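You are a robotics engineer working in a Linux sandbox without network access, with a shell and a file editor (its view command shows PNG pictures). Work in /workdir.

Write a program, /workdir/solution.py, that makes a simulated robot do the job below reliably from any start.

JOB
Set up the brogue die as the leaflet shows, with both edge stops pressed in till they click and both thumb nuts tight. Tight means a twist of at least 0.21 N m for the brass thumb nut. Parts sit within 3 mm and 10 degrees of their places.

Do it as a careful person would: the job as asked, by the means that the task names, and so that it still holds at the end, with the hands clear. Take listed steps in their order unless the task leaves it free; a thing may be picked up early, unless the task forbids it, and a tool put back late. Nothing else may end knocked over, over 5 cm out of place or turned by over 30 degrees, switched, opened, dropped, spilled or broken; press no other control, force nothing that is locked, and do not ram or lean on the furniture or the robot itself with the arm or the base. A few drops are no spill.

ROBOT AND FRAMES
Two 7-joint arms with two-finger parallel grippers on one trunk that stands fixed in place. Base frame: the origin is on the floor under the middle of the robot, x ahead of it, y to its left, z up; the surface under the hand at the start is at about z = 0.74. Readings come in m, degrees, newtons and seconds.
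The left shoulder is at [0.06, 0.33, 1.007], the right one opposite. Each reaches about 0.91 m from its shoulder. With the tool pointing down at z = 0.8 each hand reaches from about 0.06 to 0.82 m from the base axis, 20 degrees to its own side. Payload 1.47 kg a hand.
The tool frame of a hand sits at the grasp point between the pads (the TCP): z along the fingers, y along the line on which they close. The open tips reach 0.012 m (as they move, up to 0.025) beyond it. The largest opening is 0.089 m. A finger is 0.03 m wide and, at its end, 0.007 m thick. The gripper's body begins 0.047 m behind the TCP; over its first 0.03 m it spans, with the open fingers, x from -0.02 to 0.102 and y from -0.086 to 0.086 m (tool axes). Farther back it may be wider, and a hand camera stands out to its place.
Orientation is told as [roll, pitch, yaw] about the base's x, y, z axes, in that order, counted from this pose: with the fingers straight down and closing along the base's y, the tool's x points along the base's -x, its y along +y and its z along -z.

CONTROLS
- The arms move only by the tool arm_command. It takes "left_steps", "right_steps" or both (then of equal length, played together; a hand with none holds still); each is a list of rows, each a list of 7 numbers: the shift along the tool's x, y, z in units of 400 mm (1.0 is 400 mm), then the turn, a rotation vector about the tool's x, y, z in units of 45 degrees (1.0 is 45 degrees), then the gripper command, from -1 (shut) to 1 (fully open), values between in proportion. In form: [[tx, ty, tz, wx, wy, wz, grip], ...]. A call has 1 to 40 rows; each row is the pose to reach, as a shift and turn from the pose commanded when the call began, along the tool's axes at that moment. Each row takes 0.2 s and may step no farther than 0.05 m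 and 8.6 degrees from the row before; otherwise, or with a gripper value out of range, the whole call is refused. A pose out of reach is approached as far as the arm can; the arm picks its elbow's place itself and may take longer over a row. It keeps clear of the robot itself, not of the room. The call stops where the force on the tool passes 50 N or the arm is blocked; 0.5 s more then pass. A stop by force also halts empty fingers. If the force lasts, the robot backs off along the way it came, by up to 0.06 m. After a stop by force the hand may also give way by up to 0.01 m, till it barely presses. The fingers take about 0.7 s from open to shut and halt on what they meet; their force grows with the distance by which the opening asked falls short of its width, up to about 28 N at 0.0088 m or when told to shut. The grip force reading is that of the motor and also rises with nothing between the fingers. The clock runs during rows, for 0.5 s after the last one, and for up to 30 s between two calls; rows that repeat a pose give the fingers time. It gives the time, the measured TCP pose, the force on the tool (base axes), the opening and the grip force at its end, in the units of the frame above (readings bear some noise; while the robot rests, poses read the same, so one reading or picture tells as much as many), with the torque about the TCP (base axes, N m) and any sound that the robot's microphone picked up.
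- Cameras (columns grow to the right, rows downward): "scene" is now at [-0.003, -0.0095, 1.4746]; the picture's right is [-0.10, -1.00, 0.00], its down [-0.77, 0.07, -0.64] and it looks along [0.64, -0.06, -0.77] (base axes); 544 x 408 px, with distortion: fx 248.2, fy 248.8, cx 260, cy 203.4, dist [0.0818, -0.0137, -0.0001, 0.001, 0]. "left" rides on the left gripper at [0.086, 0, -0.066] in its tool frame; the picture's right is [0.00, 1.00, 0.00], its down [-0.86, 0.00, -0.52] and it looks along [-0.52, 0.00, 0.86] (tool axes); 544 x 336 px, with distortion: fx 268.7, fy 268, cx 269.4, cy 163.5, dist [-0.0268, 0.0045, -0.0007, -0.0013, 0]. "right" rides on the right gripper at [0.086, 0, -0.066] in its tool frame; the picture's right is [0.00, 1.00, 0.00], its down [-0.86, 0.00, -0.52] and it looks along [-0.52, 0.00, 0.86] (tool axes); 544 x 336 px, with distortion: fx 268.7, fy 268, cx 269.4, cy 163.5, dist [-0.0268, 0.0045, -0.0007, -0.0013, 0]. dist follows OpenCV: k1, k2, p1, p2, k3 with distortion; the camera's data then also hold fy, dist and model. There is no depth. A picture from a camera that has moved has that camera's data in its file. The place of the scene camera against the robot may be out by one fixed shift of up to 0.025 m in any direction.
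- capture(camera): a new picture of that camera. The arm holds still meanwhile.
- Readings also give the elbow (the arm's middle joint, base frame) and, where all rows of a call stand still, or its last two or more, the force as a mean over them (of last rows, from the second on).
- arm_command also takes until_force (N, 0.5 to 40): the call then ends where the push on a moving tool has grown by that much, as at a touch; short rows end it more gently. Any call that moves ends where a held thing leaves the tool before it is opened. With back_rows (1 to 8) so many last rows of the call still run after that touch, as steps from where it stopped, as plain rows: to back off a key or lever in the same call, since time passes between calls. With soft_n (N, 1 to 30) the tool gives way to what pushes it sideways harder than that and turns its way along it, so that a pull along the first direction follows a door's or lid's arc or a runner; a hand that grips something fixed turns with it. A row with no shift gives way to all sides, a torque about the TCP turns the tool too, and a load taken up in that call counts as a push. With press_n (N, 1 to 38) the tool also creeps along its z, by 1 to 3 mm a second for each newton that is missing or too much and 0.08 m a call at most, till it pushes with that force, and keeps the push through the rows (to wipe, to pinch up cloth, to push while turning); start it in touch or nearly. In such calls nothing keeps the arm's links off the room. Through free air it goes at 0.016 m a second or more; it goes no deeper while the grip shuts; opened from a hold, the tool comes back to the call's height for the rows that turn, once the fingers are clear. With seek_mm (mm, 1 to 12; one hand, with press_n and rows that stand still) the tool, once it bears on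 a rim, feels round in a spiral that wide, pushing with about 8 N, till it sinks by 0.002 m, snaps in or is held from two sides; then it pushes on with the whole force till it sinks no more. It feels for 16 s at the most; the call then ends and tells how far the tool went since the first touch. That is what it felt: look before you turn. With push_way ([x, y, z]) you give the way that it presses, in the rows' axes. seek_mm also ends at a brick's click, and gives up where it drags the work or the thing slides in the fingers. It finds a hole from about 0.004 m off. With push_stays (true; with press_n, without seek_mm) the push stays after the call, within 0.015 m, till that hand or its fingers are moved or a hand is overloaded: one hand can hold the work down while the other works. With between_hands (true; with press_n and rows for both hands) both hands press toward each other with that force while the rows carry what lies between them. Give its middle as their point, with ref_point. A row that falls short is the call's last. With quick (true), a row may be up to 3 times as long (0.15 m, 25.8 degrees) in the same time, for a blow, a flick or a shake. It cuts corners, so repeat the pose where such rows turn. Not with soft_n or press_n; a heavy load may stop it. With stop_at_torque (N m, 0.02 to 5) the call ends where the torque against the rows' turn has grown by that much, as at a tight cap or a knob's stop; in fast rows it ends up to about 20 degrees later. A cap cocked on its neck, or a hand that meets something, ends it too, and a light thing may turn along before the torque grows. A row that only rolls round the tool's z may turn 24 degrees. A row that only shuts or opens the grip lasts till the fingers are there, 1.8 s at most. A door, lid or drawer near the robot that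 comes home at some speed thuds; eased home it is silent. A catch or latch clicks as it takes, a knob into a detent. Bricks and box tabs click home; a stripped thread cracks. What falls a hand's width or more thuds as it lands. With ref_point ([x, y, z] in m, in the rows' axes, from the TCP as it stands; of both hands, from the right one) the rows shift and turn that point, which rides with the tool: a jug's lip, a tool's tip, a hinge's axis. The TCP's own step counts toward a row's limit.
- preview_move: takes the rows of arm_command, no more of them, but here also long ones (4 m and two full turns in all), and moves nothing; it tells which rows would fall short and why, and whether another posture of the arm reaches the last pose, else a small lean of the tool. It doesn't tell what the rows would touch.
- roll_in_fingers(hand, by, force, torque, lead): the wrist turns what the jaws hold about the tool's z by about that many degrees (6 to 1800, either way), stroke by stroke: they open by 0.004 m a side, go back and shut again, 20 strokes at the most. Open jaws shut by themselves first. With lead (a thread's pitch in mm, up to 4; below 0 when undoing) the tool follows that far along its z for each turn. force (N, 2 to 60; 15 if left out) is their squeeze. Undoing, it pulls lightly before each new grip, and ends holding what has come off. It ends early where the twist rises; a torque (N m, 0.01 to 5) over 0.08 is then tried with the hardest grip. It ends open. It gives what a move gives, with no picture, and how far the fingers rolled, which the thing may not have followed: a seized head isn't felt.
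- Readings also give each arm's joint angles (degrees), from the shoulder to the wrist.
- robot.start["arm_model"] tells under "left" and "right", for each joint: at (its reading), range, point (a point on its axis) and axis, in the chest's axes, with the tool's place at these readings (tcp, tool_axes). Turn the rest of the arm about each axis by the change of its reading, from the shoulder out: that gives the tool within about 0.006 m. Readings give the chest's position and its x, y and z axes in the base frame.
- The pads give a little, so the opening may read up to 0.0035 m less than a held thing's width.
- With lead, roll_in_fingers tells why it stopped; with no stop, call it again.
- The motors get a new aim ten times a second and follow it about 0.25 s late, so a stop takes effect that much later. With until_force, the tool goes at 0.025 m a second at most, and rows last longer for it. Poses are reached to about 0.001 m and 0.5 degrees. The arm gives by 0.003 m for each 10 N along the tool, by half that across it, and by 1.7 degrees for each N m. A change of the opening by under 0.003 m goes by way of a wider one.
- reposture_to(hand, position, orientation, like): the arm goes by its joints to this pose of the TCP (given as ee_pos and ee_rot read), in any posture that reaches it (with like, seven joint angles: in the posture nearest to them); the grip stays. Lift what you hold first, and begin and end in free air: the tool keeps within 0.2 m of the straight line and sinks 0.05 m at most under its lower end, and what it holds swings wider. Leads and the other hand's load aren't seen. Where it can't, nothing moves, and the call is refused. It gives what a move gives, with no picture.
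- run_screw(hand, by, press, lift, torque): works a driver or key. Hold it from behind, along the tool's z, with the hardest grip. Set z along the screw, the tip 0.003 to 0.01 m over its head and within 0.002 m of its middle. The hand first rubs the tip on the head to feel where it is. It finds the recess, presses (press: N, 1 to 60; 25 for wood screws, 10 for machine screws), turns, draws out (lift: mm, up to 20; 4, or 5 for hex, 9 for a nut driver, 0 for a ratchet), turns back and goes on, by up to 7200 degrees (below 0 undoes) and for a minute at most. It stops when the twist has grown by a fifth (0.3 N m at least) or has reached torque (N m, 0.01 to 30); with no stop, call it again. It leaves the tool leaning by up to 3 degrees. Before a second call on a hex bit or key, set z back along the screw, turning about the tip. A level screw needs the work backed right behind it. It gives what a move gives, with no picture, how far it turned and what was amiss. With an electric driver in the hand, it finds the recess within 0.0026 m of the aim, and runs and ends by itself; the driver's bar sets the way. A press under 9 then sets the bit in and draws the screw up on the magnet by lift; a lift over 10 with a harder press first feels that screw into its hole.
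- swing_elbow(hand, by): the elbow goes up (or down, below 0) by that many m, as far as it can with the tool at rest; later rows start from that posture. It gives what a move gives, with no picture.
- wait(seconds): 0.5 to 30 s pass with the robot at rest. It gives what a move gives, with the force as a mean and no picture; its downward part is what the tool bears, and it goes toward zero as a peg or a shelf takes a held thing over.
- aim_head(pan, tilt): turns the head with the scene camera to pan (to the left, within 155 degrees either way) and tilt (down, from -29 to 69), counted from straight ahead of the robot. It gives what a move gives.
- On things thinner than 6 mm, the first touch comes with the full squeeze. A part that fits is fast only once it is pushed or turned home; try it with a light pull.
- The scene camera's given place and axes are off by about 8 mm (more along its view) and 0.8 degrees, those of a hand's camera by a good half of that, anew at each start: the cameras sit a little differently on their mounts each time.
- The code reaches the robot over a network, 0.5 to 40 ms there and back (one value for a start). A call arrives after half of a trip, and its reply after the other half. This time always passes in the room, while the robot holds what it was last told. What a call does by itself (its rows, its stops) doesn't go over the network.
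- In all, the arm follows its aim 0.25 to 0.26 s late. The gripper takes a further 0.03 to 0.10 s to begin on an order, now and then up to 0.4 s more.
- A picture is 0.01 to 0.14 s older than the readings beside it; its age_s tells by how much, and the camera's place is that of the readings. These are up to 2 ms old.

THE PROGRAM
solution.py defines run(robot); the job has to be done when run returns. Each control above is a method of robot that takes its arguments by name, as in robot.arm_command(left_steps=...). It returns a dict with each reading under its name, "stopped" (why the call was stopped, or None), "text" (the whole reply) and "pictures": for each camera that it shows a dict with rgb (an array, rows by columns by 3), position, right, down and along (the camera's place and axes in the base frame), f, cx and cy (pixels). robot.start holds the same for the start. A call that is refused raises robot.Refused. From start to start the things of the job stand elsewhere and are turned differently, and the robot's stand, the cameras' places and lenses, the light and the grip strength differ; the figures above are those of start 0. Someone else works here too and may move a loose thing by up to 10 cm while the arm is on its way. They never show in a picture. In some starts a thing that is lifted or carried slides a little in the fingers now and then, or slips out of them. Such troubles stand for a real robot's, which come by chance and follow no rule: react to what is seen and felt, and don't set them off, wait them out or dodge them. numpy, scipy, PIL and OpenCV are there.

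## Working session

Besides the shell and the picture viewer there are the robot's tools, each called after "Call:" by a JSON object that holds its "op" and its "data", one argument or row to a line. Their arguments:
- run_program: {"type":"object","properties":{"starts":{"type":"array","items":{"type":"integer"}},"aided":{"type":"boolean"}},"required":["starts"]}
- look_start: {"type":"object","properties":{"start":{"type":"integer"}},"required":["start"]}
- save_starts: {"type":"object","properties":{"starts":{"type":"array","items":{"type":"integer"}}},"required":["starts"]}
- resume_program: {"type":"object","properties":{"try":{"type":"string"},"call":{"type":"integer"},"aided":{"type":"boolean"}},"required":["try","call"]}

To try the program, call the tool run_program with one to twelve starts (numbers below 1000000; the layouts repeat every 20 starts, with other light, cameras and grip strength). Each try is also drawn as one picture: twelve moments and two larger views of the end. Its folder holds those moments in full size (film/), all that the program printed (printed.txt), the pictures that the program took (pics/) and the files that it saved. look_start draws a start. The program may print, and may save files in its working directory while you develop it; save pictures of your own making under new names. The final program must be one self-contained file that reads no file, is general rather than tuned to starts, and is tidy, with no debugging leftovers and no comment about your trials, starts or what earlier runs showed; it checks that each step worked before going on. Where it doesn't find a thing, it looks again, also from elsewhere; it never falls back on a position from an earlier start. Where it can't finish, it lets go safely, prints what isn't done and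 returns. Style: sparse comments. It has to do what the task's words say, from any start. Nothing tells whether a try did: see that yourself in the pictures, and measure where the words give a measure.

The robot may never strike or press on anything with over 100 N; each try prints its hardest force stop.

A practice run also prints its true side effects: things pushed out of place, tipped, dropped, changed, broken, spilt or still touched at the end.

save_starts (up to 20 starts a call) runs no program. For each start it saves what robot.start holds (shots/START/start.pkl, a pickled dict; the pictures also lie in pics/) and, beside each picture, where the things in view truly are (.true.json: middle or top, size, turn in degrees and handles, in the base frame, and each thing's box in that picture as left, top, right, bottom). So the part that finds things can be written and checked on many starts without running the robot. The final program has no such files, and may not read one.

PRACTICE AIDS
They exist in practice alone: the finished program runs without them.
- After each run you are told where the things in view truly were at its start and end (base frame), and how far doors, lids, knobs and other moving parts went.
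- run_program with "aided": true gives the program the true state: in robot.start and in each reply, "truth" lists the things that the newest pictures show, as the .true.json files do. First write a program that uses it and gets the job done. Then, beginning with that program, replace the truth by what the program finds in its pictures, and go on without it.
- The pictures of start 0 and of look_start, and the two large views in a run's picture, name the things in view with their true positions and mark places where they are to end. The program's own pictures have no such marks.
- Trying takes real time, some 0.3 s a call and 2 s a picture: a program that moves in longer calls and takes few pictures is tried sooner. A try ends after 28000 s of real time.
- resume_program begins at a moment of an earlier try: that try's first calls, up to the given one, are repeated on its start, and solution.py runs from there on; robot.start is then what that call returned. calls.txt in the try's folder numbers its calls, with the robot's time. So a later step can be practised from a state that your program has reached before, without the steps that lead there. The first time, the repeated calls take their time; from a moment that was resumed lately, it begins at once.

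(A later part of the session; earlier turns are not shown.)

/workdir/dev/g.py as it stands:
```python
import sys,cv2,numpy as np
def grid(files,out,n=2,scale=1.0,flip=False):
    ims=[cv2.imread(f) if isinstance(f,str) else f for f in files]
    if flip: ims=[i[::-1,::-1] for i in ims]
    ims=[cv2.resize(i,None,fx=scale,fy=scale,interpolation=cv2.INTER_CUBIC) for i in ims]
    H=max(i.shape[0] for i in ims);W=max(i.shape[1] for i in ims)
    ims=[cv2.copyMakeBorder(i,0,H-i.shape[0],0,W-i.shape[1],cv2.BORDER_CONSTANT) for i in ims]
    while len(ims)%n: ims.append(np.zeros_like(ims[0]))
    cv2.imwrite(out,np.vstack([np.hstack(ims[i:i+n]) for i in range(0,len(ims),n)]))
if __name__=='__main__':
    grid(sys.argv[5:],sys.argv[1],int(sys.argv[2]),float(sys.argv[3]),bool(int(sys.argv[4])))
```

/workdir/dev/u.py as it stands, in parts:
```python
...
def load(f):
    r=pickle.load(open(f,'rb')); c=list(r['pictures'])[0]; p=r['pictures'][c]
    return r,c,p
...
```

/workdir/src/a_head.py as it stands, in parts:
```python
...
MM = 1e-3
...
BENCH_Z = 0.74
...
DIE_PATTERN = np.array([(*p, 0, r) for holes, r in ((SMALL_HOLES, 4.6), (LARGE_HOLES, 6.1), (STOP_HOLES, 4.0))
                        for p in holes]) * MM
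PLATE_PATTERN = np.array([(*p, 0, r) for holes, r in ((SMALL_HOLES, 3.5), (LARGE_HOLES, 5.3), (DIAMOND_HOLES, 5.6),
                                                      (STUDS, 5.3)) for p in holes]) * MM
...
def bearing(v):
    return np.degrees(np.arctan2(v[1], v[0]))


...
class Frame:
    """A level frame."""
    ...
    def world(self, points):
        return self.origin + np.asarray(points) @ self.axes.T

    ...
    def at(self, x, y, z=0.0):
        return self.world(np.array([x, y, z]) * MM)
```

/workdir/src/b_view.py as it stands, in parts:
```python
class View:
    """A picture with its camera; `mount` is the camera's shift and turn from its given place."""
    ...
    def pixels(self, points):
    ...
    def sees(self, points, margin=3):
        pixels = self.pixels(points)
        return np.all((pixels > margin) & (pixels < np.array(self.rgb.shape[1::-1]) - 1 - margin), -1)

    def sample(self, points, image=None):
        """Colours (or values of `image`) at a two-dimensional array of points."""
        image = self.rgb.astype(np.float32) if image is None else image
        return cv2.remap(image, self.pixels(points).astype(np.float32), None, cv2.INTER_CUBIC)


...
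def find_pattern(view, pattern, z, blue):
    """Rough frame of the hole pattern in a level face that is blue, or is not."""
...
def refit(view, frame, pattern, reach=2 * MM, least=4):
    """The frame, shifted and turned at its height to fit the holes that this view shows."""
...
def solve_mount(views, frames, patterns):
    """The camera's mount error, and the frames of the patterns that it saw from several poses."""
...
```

```bash
cd /workdir/dev; cat > s.py <<'EOF'
import sys,glob,re,pickle,numpy as np,cv2
sys.path.insert(0,'/workdir/dev')
from u import V,shows,grid
def lib(*files):
    g={'dbg':lambda *a:None,'keep':lambda *a:None,'trace':lambda *a:None}
    exec(compile(''.join(open('/workdir/src/'+f).read() for f in files),'lib','exec'),g); return g
def pics(run,name='*'):
    for f in sorted(glob.glob(f'/workdir/runs/{run}/v*_{name}.pkl')):
        d=pickle.load(open(f,'rb')); d['picture']['rgb']=cv2.imdecode(d['picture']['rgb'],1); d['name']=f.split('/')[-1][:-4]; d['run']=f.split('/')[-2]; yield d
def runs(p): return sorted([f.split('/')[-1] for f in glob.glob(f'/workdir/runs/{p}_start*')],key=lambda s:int(s.split('start')[1]))
EOF
cat > t.py <<'EOF'
from s import *
globals().update(lib('a_head.py','b_view.py'))
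for run in runs('011'):
    out=[];loc=[];tr=[]
    for d in pics(run,'hover'):
        if d['side']!='left' or d['width']<0.003: continue
        v=View(d['picture'],d['mount']); p,A=d['pose']
        ys=np.arange(-20,20.01,0.05); zs=np.arange(19,23,1.0)
        P=np.stack(np.meshgrid([15.],zs,ys,indexing='ij'),-1)[0][...,[0,2,1]]*MM
        pr=v.sample(p+P@A.T).max(2).mean(0)
        g=np.gradient(cv2.GaussianBlur(pr[None],(31,1),4)[0])
        w=d['width']*500+6.5
        a=np.argmin(np.where(abs(ys+w)<2.5,g,0)); b=np.argmax(np.where(abs(ys-w)<2.5,g,0))
        out.append(((ys[a]+ys[b])/2,(ys[b]-ys[a])/2-d['width']*500))
        D=Frame(*d['die']); f=refit(v,D,DIE_PATTERN,least=2)
        if f: loc.append((f.origin-D.origin)[:2]*1e3)
        t=min(d['truth'],key=lambda t:np.linalg.norm(t['centre']-p))
        if 'diamond' not in t['name']: tr.append(t['centre'][1]-p[1]-A[1]@[0,0,0.01])
    out=np.array(out); loc=np.array(loc)
    ty=round(D.origin[1]/0.01)*10
    print(run,'finger y %.2f sd %.2f half %.2f'%(np.median(out[:,0]),np.median(abs(out[:,0]-np.median(out[:,0]))),np.median(out[:,1])),'local',np.round(np.median(loc,0),2),np.round(loc.std(0),2),'true-read y %.2f'%(np.mean(tr)*1e3),'aim err y %.2f'%(D.origin[1]*1e3+np.mean(tr)*1e3-ty), 'pred %.2f'%(-np.median(out[:,0])-np.median(loc[:,1])))
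EOF
python3 t.py
```

```text
011_start1 finger y -0.34 sd 0.20 half 6.31 local [0.06 0.11] [0.07 0.13] true-read y 0.00 aim err y 0.47 pred 0.23
011_start2 finger y -0.02 sd 0.25 half 6.40 local [-0.   -0.15] [0.22 0.55] true-read y 0.03 aim err y 0.77 pred 0.17
011_start3 finger y 1.40 sd 0.14 half 6.50 local [0.15 0.08] [0.15 0.1 ] true-read y 0.34 aim err y -1.03 pred -1.48
011_start5 finger y -1.72 sd 0.33 half 6.58 local [-0.08  0.02] [0.1  0.17] true-read y -0.01 aim err y 1.79 pred 1.71
011_start6 finger y 1.81 sd 0.16 half 6.65 local [ 0.08 -0.06] [0.19 0.19] true-read y 0.08 aim err y -1.61 pred -1.76
011_start7 finger y -0.86 sd 0.16 half 6.55 local [0.18 0.15] [0.2  0.14] true-read y -0.00 aim err y 0.82 pred 0.72
011_start9 finger y -0.87 sd 0.19 half 6.69 local [-0.02 -0.02] [0.11 0.15] true-read y 0.23 aim err y 1.37 pred 0.89
011_start11 finger y -1.10 sd 0.10 half 6.56 local [0.17 0.46] [0.33 0.16] true-read y 0.10 aim err y 0.66 pred 0.64
011_start12 finger y -0.26 sd 0.21 half 6.83 local [ 0.06 -0.22] [0.14 0.19] true-read y -0.21 aim err y 0.41 pred 0.48
011_start13 finger y 0.61 sd 0.16 half 6.33 local [-0.02 -0.18] [0.14 0.2 ] true-read y -0.08 aim err y -0.21 pred -0.43
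011_start14 finger y -0.52 sd 0.33 half 6.45 local [-0.03 -0.65] [0.19 0.14] true-read y 0.06 aim err y 1.13 pred 1.17
011_start15 finger y -0.97 sd 0.08 half 6.68 local [0.03 0.11] [0.11 0.09] true-read y 0.03 aim err y 0.95 pred 0.87
```

```bash
cd /workdir/dev; cat > t.py <<'EOF'
from s import *
globals().update(lib('a_head.py','b_view.py'))
np.set_printoptions(precision=2,suppress=True,linewidth=200)
for run in ['011_start6','011_start5']:
  for d in list(pics(run))[:17]:
    v=View(d['picture']); p,A=d['pose']
    print(d['name'],d['side'],(v.position-p)@A*1e3, Rotation.from_matrix(A.T@v.axes).as_euler('xyz',degrees=True), 'head %.0f'%bearing(A[:,0]), d['picture']['age_s'])
EOF
python3 t.py; grep mount ../runs/011_start{5,6}/log.txt | cut -c1-150
```

```text
v001_survey right [ 86.48  -1.39 -67.57] [-31.15   0.03  89.98] head -0 0.041
v002_cal right [ 86.95  -1.39 -66.94] [-31.2   -0.05  89.97] head -0 0.037
v003_cal right [ 87.98  -1.1  -66.65] [-31.11  -0.07  89.98] head 60 0.014
v004_cal right [ 87.77   0.06 -67.24] [-31.13  -0.03  90.04] head 105 0.027
v005_cal right [ 86.68  -1.47 -67.3 ] [-31.14  -0.07  89.95] head 25 0.027
v006_cal right [ 85.45  -0.46 -67.68] [-31.17  -0.04  89.97] head -50 0.016
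v007_cal right [ 85.43   0.82 -67.36] [-31.14  -0.01  90.  ] head -115 0.016
v008_scan right [ 86.67  -1.27 -67.48] [-31.16  -0.05  89.95] head -0 0.031
v009_scan right [ 86.8   -1.6  -67.29] [-31.17  -0.01  89.99] head -0 0.014
v010_scan right [ 86.44  -1.58 -67.51] [-31.16   0.    89.94] head 0 0.033
v011_survey left [ 87.28   1.56 -66.55] [-31.22  -0.    89.87] head -0 0.031
v012_cal left [ 87.45   2.22 -66.56] [-31.14   0.02  89.97] head 0 0.037
v013_cal left [ 88.56   0.13 -65.63] [-31.19   0.    89.96] head -65 0.027
v014_cal left [ 88.19  -1.19 -66.8 ] [-31.11   0.    89.95] head -110 0.028
v015_cal left [ 88.14   1.14 -66.67] [-31.2    0.02  89.94] head -30 0.017
v016_cal left [ 85.85   1.76 -67.52] [-31.12   0.    89.99] head 45 0.04
v017_cal left [ 84.45  -0.16 -66.85] [-31.12  -0.06  89.99] head 110 0.04
v001_survey right [ 86.76   1.05 -67.3 ] [-31.11   0.    90.  ] head -0 0.021
v002_cal right [ 87.03   0.81 -66.84] [-31.18  -0.04  90.01] head 1 0.031
v003_cal right [ 85.88  -0.04 -68.04] [-31.13  -0.08  90.  ] head 62 0.051
v004_cal right [ 85.41  -0.57 -67.39] [-31.1    0.05  90.01] head 107 0.048
v005_cal right [ 85.97   1.15 -67.27] [-31.16  -0.01  89.99] head 27 0.021
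v006_cal right [ 87.16   0.99 -66.96] [-31.12  -0.08  89.97] head -48 0.051
v007_cal right [ 87.68  -0.24 -67.3 ] [-31.13   0.05  89.92] head -113 0.048
v008_scan right [ 86.93   0.93 -67.33] [-31.21  -0.04  89.94] head 0 0.049
v009_scan right [ 86.69   1.33 -67.12] [-31.21  -0.03  89.98] head 0 0.029
v010_scan right [ 86.69   1.19 -66.99] [-31.13  -0.02  90.01] head 0 0.033
v011_survey left [ 86.96  -1.89 -66.68] [-31.17  -0.02  90.01] head -0 0.034
v012_cal left [ 87.2   -1.74 -66.88] [-31.14  -0.03  90.02] head -0 0.037
v013_cal left [ 85.67  -0.99 -67.95] [-31.14   0.02  89.97] head -66 0.044
v014_cal left [ 84.73   0.35 -67.21] [-31.11   0.05  89.98] head -111 0.041
v015_cal left [ 86.06  -1.66 -67.41] [-31.14  -0.05  89.94] head -31 0.048
v016_cal left [ 88.    -1.2  -66.68] [-31.11   0.01  89.93] head 44 0.044
v017_cal left [ 87.94   0.79 -67.2 ] [-31.08  -0.05  89.97] head 109 0.041
../runs/011_start5/log.txt:  # mount [-2.    3.01 -0.25 -0.06  0.09  0.02] [(array([634.5 , -30.8 , 776.98]), 0.11), (array([514.71, -31.06, 773.02]),
../runs/011_start5/log.txt:  # mount [ 5.34  2.24  8.83 -0.41 -0.03 -0.64] [(array([635.15, -28.19, 776.78]), -0.03), (array([515.24, -28.11, 772.93])
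../runs/011_start6/log.txt:  # mount [-5.06 -2.23  5.32 -0.15  0.07 -0.28] [(array([684.41, -28.38, 777.34]), 0.05), (array([564.53, -28.5 , 773.5 ]),
../runs/011_start6/log.txt:  # mount [ 1.08  2.49 -2.7  -0.01  0.22  0.03] [(array([685.48, -31.69, 776.34]), -0.03), (array([565.59, -31.6 , 772.52])
```

```bash
cd /workdir/dev; cat > t.py <<'EOF'
from s import *
globals().update(lib('a_head.py','b_view.py'))
np.set_printoptions(precision=2,suppress=True,linewidth=200)
res={}
for run in runs('011'):
  P=[d for d in pics(run) if d['name'][5:] in('survey','cal')]
  s=run
  for side in('right','left'):
    Q=[d for d in P if d['side']==side]
    off=(np.array(Q[0]['picture']['position'])-Q[0]['pose'][0])@Q[0]['pose'][1]
    views=[View(dict(d['picture'],position=d['pose'][0]+d['pose'][1]@off)) for d in Q]
    die=find_pattern(views[0],DIE_PATTERN,BENCH_Z+.036,False); plate=find_pattern(views[0],PLATE_PATTERN,BENCH_Z+.032,True)
    m,(D,Pl)=solve_mount(views,[die,plate],[(DIE_PATTERN,False),(PLATE_PATTERN,True)])
    res[run,side]=(off,m,D.origin,D.yaw)
    s+=' %s %.2f'%(D.origin*1e3-[round(D.origin[0]*200)*5,round(D.origin[1]*100)*10,776],D.yaw)
  print(s)
pickle.dump(res,open('cal011.pkl','wb'))
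EOF
time python3 t.py
```

```text
011_start1 [-0.48  0.34 -0.19] -0.04 [-0.38  0.44 -0.12] -0.01
011_start2 [-0.3   0.39 -0.41] 0.03 [-0.35  0.29 -0.17] -0.04
011_start3 [-0.06  0.18  0.31] 0.09 [0.06 0.18 0.09] -0.01
011_start5 [-0.27  0.31 -0.03] 0.05 [-0.14  0.05 -0.03] -0.02
011_start6 [-0.18  0.35 -0.32] 0.05 [-0.14  0.37 -0.31] 0.05
011_start7 [-0.08 -0.33 -0.13] -0.02 [-0.29 -0.43 -0.38] -0.14
011_start9 [-0.34  0.55 -0.13] 0.10 [-0.3   0.41  0.02] 0.08
011_start11 [-0.4  -0.5  -0.29] -0.07 [-0.42 -0.78 -0.16] -0.23
011_start12 [-0.3   0.43 -0.07] 0.08 [-0.28  0.36  0.02] -0.02
011_start13 [-0.44  0.62 -0.52] 0.21 [-0.3   0.73 -0.2 ] 0.13
011_start14 [-0.1  -0.   -0.05] -0.02 [-0.14  0.57  0.2 ] 0.16
011_start15 [-0.13  0.2  -0.07] 0.05 [-0.21  0.04 -0.01] -0.01
real	2m54.645s
user	3m12.593s
sys	0m16.535s
```

```bash
cd /workdir/dev; cat >> s.py <<'EOF'
def views011(G,run,names):
    cal=pickle.load(open('/workdir/dev/cal011.pkl','rb'))
    for d in pics(run):
        if d['name'][5:] in names:
            off,m,o,yaw=cal[run,d['side']]
            v=G['View'](dict(d['picture'],position=d['pose'][0]+d['pose'][1]@off),m); v.d=d; v.die=G['Frame'](o,yaw); yield v
EOF
cat > t.py <<'EOF'
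from s import *
G=lib('a_head.py','b_view.py'); globals().update(G)
np.set_printoptions(precision=2,suppress=True,linewidth=200)
import matplotlib
EOF
python3 t.py 2>&1 | tail -1
cat > t.py <<'EOF'
from s import *
G=lib('a_head.py','b_view.py'); globals().update(G)
np.set_printoptions(precision=2,suppress=True,linewidth=200)
ims=[]
for run in runs('011'):
    s=run
    for v in views011(G,run,('survey','scan','rack','check')):
        pts=np.array([[v.die.at(x,y,-22) for x in (-70,-60,-50,70,80)] for y in range(-100,100,10)])
        ok=v.sees(pts)
        if ok.sum()>10: s+=' %s%s'%(v.d['side'][0],np.median(v.sample(pts)[ok],0).astype(int))
        if v.d['name'][5:] in('rack','check') and len(ims)<12: ims.append(v.rgb[...,::-1])
    print(s)
grid(ims,'v.png',3)
EOF
python3 t.py; grep -h -A3 "went since the first touch: \[[^]]*\]'\]" ../runs/011_start{3,6}/log.txt | grep -v -E "pic|truth" | sed -E "s/'push_way': \[[^]]*\]//" | cut -c1-220 | head -12
```

```text
ModuleNotFoundError: No module named 'matplotlib'
011_start1 r[133 107  82] r[142 115  88] r[150 121  93] r[132 108  84] l[161 133 102] l[164 134 101] l[154 126  95]
011_start2 r[131 118  96] r[150 134 107] r[141 126 101] r[147 134 108] l[166 148 118] l[162 144 112] l[162 144 113]
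011_start3 r[176 159 124] r[173 153 117] r[167 148 115] r[173 155 123] l[177 146 110] l[147 121  87] l[144 117  85]
011_start5 r[175 144 107] r[194 160 117] r[195 160 118] r[198 164 123] l[172 149 112] l[171 147 106] l[171 148 110]
011_start6 r[161 138 107] r[163 137 105] r[156 132 102] r[170 148 115] l[140 123  95] l[139 121  92] l[161 139 105]
011_start7 r[148 128  96] r[162 139 104] r[159 138 103] r[157 137 103] l[158 127  88] l[159 128  88] l[150 120  82]
011_start9 r[161 133 105] r[172 141 110] r[175 144 112] r[175 146 115] l[142 116  90] l[139 114  89] l[145 118  91]
011_start11 r[179 157 127] r[173 152 123] r[157 139 113] r[185 164 136] l[173 151 122] l[156 135 106] l[170 145 116]
011_start12 r[177 154 118] r[176 153 117] r[197 171 132] r[188 165 128] l[180 158 126] l[181 160 125] l[188 165 129]
011_start13 r[176 155 126] r[185 162 131] r[191 167 134] r[189 168 137] l[200 177 144] l[197 174 139] l[178 157 125]
011_start14 r[162 133  97] r[172 139 100] r[170 138 101] r[187 156 114] l[151 127  91] l[158 130  90] l[170 142  99]
011_start15 r[158 128  95] r[160 125  93] r[152 121  90] r[155 125  93] l[181 156 122] l[156 131 100] l[151 126  97]
    55 l 2 t109 p 698.3,-122.8,810.2 e 1.2,1.6,-14.2 F -8.6,-3.5,8.4 Tz -0.02 w8.8/0.0 {'press_n': 8, 'seek_mm': 4, } ['the left tool went since the first touch: [0.0009, 0.0015, -0.0019]']
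    57 l 2 t110 p 698.0,-123.0,810.2 e -0.3,-0.2,0.0 F -0.9,0.1,0.5 Tz 0.01 w11.7/12.0  
--
    194 l 2 t320 p 682.6,7.8,828.4 e -3.0,-0.2,-12.9 F 6.0,1.4,4.9 Tz 0.02 w6.1/0.0 {'press_n': 8, 'seek_mm': 4, } ['the left tool went since the first touch: [-0.0027, -0.0003, -0.0003]']
    196 l 2 t322 p 682.7,8.0,828.6 e 0.1,0.2,0.2 F 1.0,0.1,-0.1 Tz 0.01 w8.0/9.0  
```

View /workdir/dev/v.png

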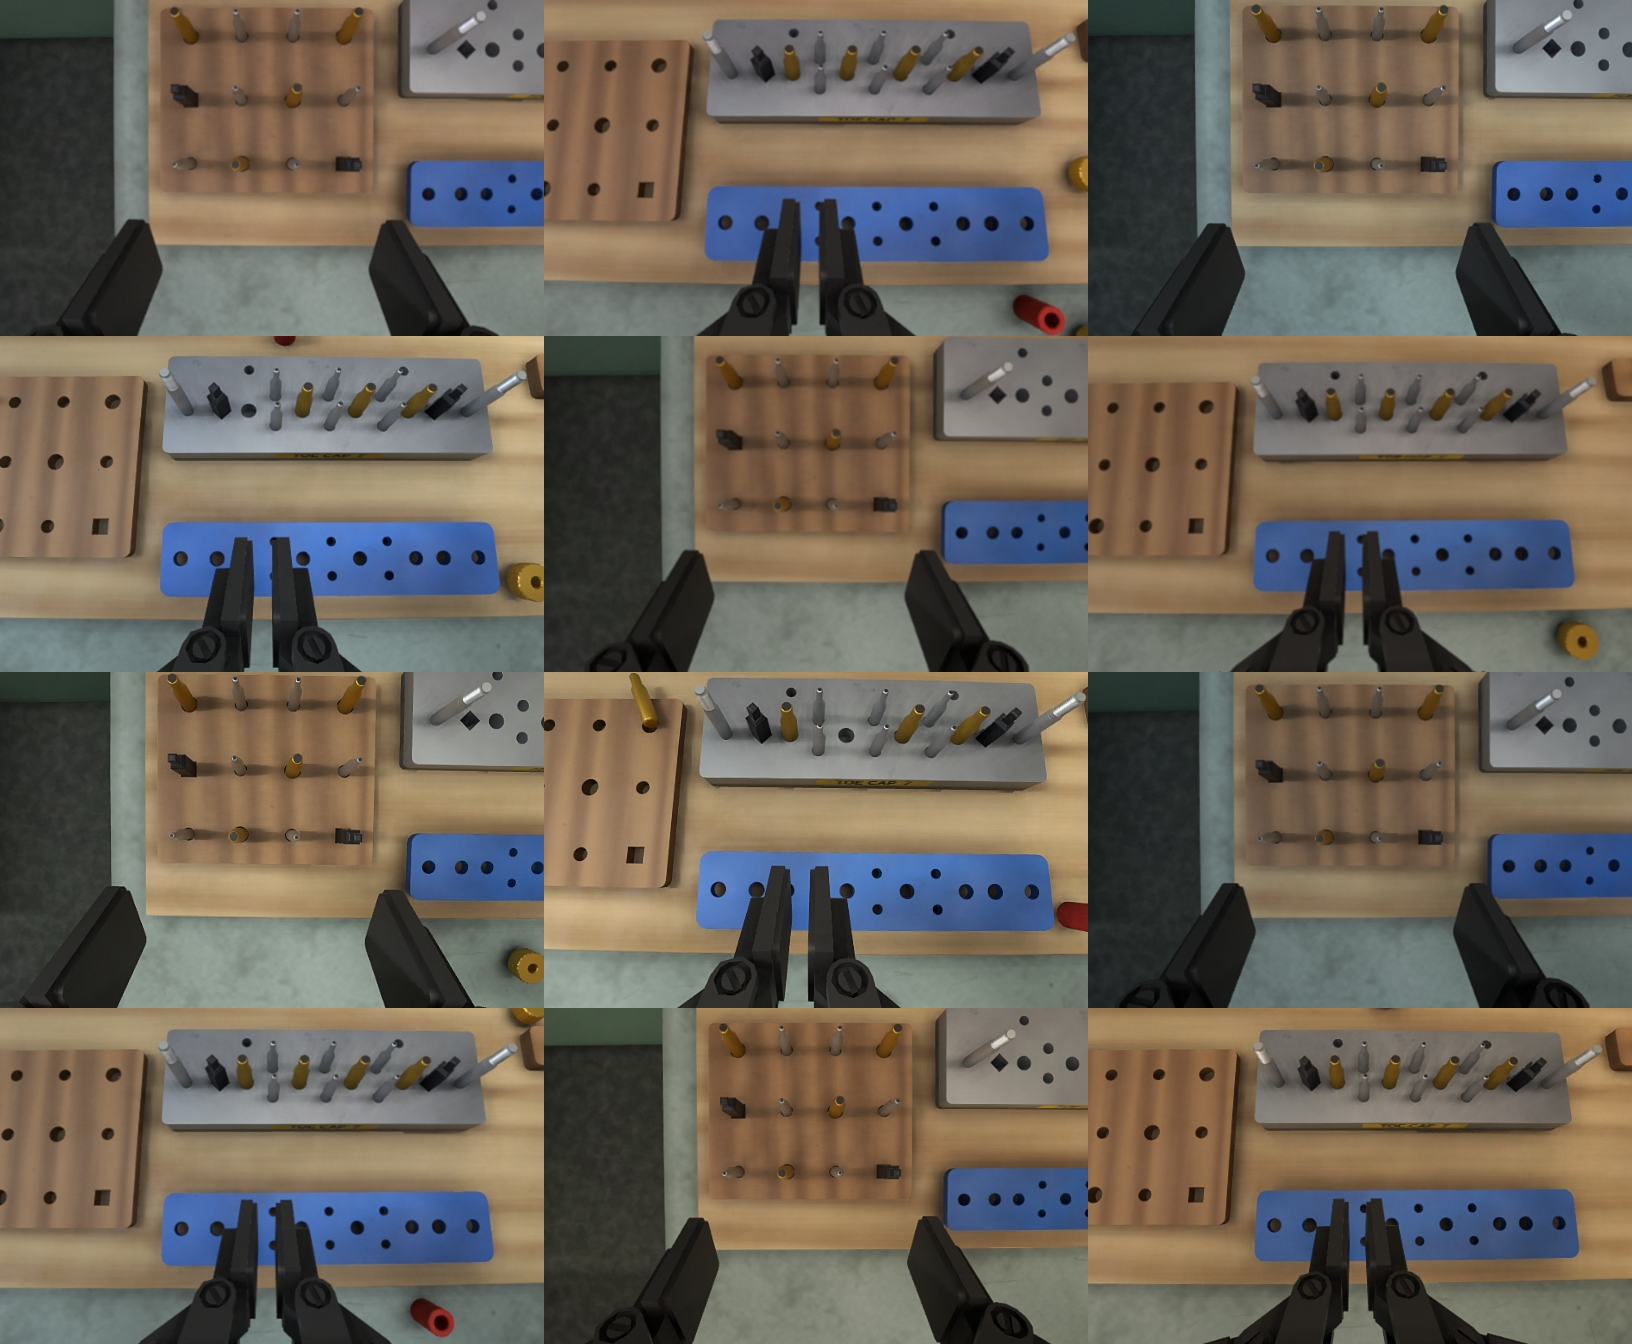

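```bash
cd /workdir/dev; cat > t.py <<'EOF'
from s import *
G=lib('a_head.py','b_view.py'); globals().update(G)
np.set_printoptions(precision=2,suppress=True,linewidth=200)
PROF={'small punch':[(0,4.25),(35,4.25)],'large punch':[(0,5.75),(35,5.75)],'diamond punch':[(0,5.5),(35,5.5)],'red rubber spring':[(0,10.5),(28,10.5)],'brass thumb nut':[(4.5,15),(16,15)],'yellow edge stop':[(12,6.5),(54,6.5)]}
H={'small punch':49,'large punch':49,'diamond punch':49,'red rubber spring':28,'brass thumb nut':16,'yellow edge stop':54}
data={k:[] for k in list(PROF)+['bg','die','table']}
a=np.linspace(0,6.283,24)
for run in runs('011'):
    vs=list(views011(G,run,('survey','scan','rack','check','cal')))
    wood={}
    for v in vs:
        pts=np.array([[v.die.at(x,y,-22) for x in (-70,-60,-50,70,80)] for y in range(-100,100,10)]); ok=v.sees(pts)
        wood.setdefault(v.d['side'],[]).append(v.sample(pts)[ok])
    wood={k:np.median(np.concatenate(w),0) for k,w in wood.items()}
    for v in vs:
        if v.d['name'][5:] in('cal',): continue
        l=np.log((cv2.GaussianBlur(v.rgb.astype(np.float32),(0,0),0.8)+4)/(wood[v.d['side']]+4))
        f=np.dstack([l[...,1]-l[...,0],l[...,2]-l[...,0],l.max(2)])
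        allm=np.zeros(f.shape[:2],np.uint8)
        for t in v.d['truth']:
            if t['name'] not in PROF: continue
            c=np.array(t['centre']); m=np.zeros_like(allm)
            z0=8 if 'punch' in t['name'] and c[2]<0.78 else 15 if 'punch' in t['name'] else 0
            P=np.concatenate([c+np.c_[r*np.cos(a),r*np.sin(a),np.full(24,max(z,z0)-H[t['name']]/2)]*MM for z,r in PROF[t['name']]])
            cv2.fillConvexPoly(m,cv2.convexHull(np.round(v.pixels(P)).astype(np.int32)),1)
            allm|=cv2.dilate(m,np.ones((25,25)))
            m=cv2.erode(m,np.ones((5,5))); m[200:]=0
            if t.get('tilt',0)<5: data[t['name']].append(f[m>0])
        data['bg'].append(f[:200][allm[:200]==0][::7])
        for k,pts in(('die',np.array([[v.die.at(x,y,0) for x in (-24,-22,24,28)] for y in range(-100,100,5)])),('table',np.array([[v.die.at(x,y,-36) for x in (-190,-200,-220,150,170)] for y in range(-300,300,10)]))):
            ok=v.sees(pts)&(v.pixels(pts)[...,1]<200); data[k].append(v.sample(pts,f.astype(np.float32))[ok])
ims=[]
for k,x in data.items():
    x=np.concatenate(x); print(k,len(x),*[np.percentile(x[:,i],[3,25,50,75,97]) for i in range(3)])
    h=np.histogram2d(x[:,1],x[:,0],bins=300,range=[(-1.8,1.2),(-1.8,1.2)])[0]
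    im=cv2.applyColorMap(np.uint8(255*np.log1p(h)/np.log1p(h.max())),cv2.COLORMAP_TURBO)[:,:240]
    im=cv2.resize(im,None,fx=1.4,fy=1.4,interpolation=0)
    for g in np.arange(-1.5,1.1,.5):
        p=int((g+1.8)*140); im[p]=im[p]//2+60
        if p<im.shape[1]: im[:,p]=im[:,p]//2+60
    cv2.putText(im,k,(3,14),0,.5,(255,255,255)); ims.append(im)
grid(ims,'v.png',5)
EOF
python3 t.py
```

```text
small punch 27452 [-0.04 -0.    0.02  0.16  0.2 ] [0.   0.07 0.14 0.43 0.5 ] [-0.74 -0.51 -0.38 -0.22 -0.04]
large punch 33480 [-0.29 -0.25 -0.21 -0.1  -0.03] [-1.41 -1.21 -1.04 -0.76 -0.23] [-0.8  -0.61 -0.53 -0.46 -0.3 ]
diamond punch 14677 [-0.08  0.01  0.1   0.16  0.24] [-0.03  0.19  0.37  0.49  0.62] [-1.94 -1.54 -1.31 -1.02 -0.68]
red rubber spring 12179 [-1.83 -1.17 -1.08 -0.95 -0.73] [-1.8  -1.18 -1.03 -0.86 -0.64] [-1.03 -0.58 -0.33 -0.02  0.18]
brass thumb nut 11061 [-0.25 -0.12 -0.09 -0.07  0.04] [-1.52 -0.81 -0.72 -0.64 -0.34] [-0.71 -0.17  0.13  0.3   0.44]
yellow edge stop 818 [-0.09 -0.06 -0.05 -0.04 -0.01] [-1.78 -1.58 -1.4  -1.16 -0.75] [-0.37 -0.11  0.06  0.25  0.49]
bg 1147530 [-0.13 -0.02  0.02  0.18  0.51] [-0.27 -0.04  0.03  0.43  1.22] [-0.81 -0.08  0.1   0.26  0.59]
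die 10773 [0.14 0.15 0.17 0.18 0.21] [0.39 0.42 0.44 0.48 0.54] [0.11 0.37 0.48 0.57 0.7 ]
table 5111 [0.1  0.22 0.24 0.25 0.26] [0.27 0.41 0.44 0.46 0.49] [-0.06  0.14  0.23  0.34  0.5 ]
```

View /workdir/dev/v.png

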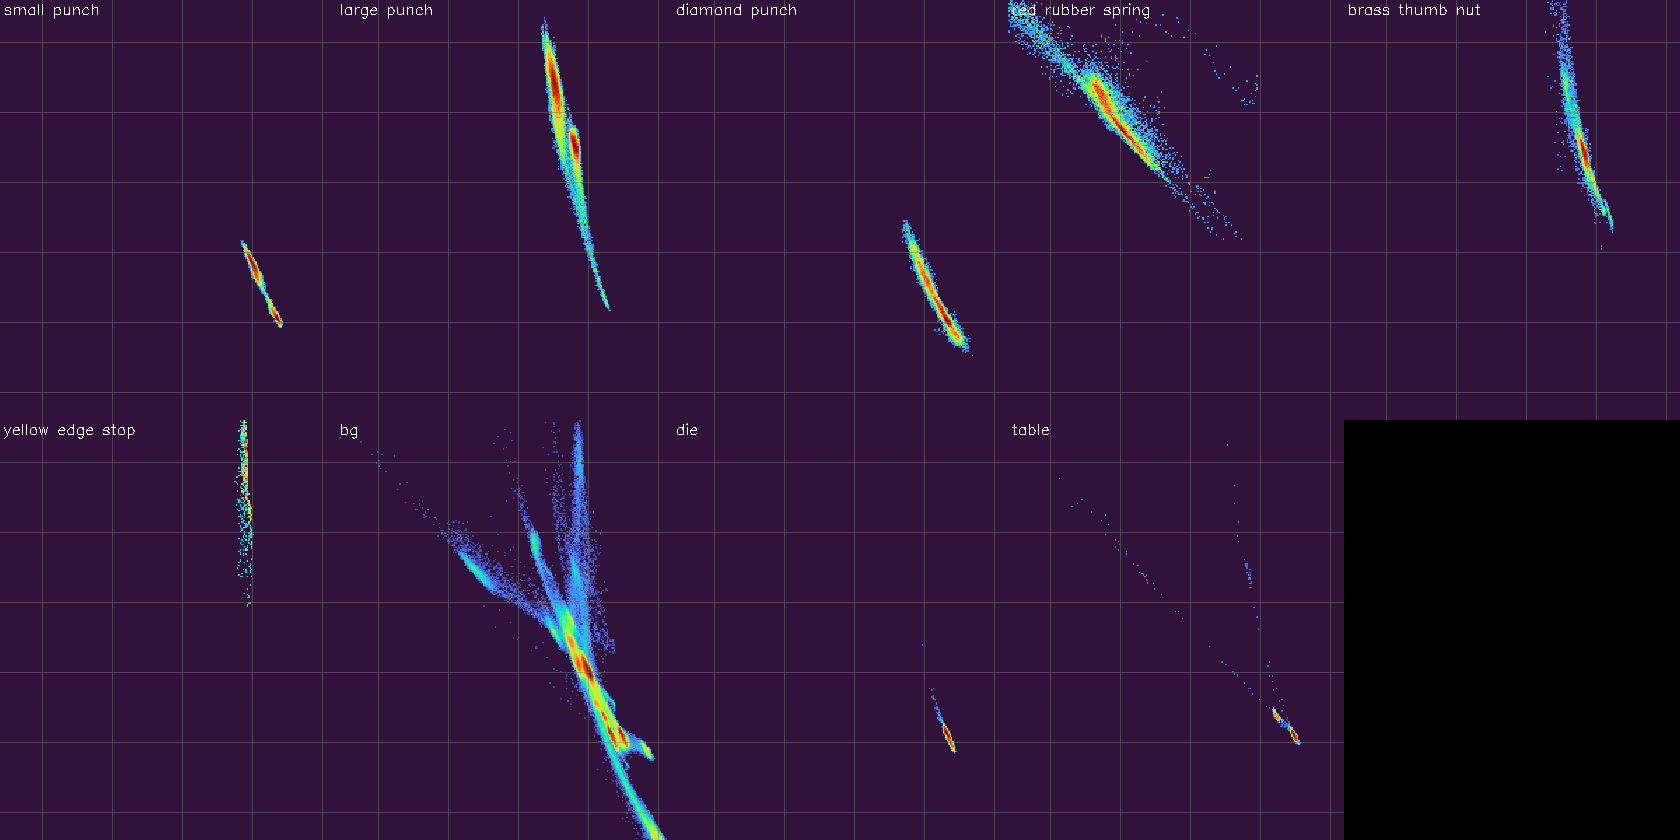

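```bash
cd /workdir/dev; cat > t.py <<'EOF'
from s import *
G=lib('a_head.py','b_view.py'); globals().update(G)
def ortho(v,x0,x1,y0,y1,z,k=2):
    X,Y=np.meshgrid(np.arange(x1,x0,-1/k),np.arange(y1,y0,-1/k),indexing='ij')
    im=np.uint8(np.clip(v.sample(v.die.world(np.dstack([X,Y,np.full_like(X,z)])*MM)),0,255))[...,::-1].copy()
    for x in range(-300,300,50):
        if x0<x<x1: r=int((x1-x)*k); im[r,::6]=255; cv2.putText(im,str(x),(2,r),0,.4,(0,255,255))
    for y in range(-600,400,50):
        if y0<y<y1: c=int((y1-y)*k); im[::6,c]=255; cv2.putText(im,str(y),(c,10),0,.4,(0,255,255))
    return im
vs=list(views011(G,'011_start5',('scan',)))
a=ortho(vs[0],-190,260,-390,390,-22); b=ortho(vs[1],-190,200,-640,140,-30)
cv2.imwrite('v.png',np.vstack([a,b]))
EOF
python3 t.py
```

```text
(no output)
```

View /workdir/dev/v.png

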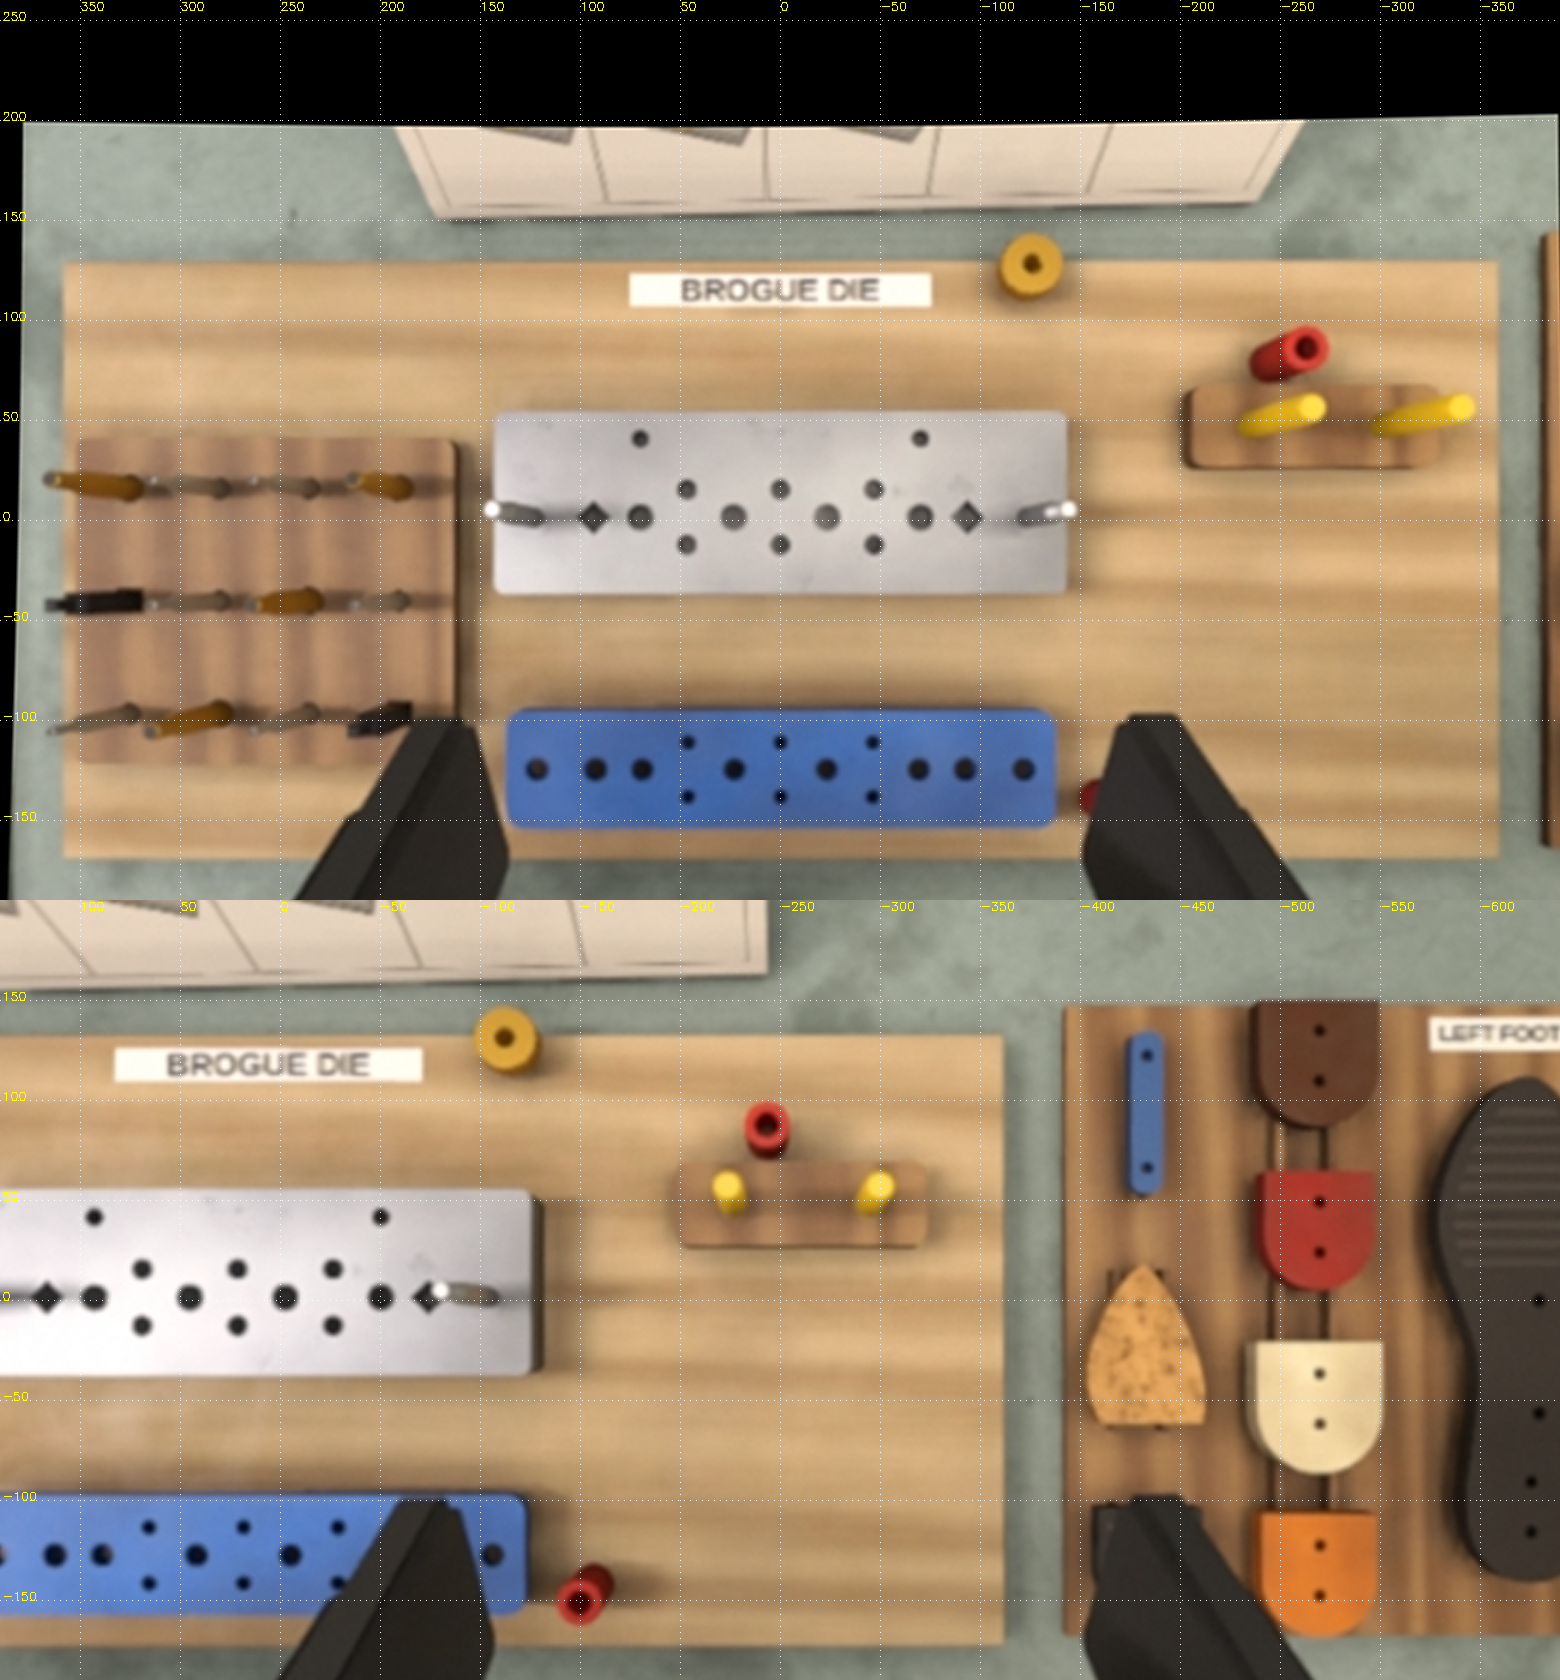

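```bash
cd /workdir/dev; cat > t.py <<'EOF'
from s import *
G=lib('a_head.py','b_view.py'); globals().update(G)
vs=list(views011(G,'011_start5',('survey','cal','scan')))
st=pickle.load(open('/workdir/shots/5/start.pkl','rb'))
sc=View(st['pictures']['scene']); lf=View(st['pictures']['left'])
ims=[cv2.resize(sc.rgb[60:228,140:412,::-1],None,fx=2,fy=2,interpolation=cv2.INTER_CUBIC)]+[v.rgb[...,::-1].copy() for v in vs if v.d['name'][:4] in('v002','v003','v008','v013','v014')]
D=vs[0].die
for im,v,k in zip(ims,[sc]+[v for v in vs if v.d['name'][:4] in('v002','v003','v008','v013','v014')],[2,1,1,1,1,1]):
    for ang,col in((10,(0,0,255)),(20,(0,255,0)),(30,(255,0,0))):
        for x,y in((157,180),(166,-245)):
            P=np.array([D.at(x+t*np.sin(np.radians(ang)),y,-36+t*np.cos(np.radians(ang))) for t in range(0,301,25)])
            for p in v.pixels(P):
                if k==2: p=(p-[140,60])*2
                cv2.circle(im,tuple(np.round(p).astype(int)),1,col,-1)
grid(ims,'v.png',3)
print({k:[(j['range']) for j in v] if isinstance(v,list) else v.get('range') for k,v in st['arm_model'].items() if isinstance(v,(dict,list))})
EOF
python3 t.py
```

```text
{'left': [[-175.0, 175.0], [-116.0, 118.0], [-175.0, 175.0], [-3.0, 181.0], [-175.0, 175.0], [-95.0, 178.0], [-175.0, 175.0]], 'right': [[-175.0, 175.0], [-116.0, 118.0], [-175.0, 175.0], [-3.0, 181.0], [-175.0, 175.0], [-95.0, 178.0], [-175.0, 175.0]]}
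```

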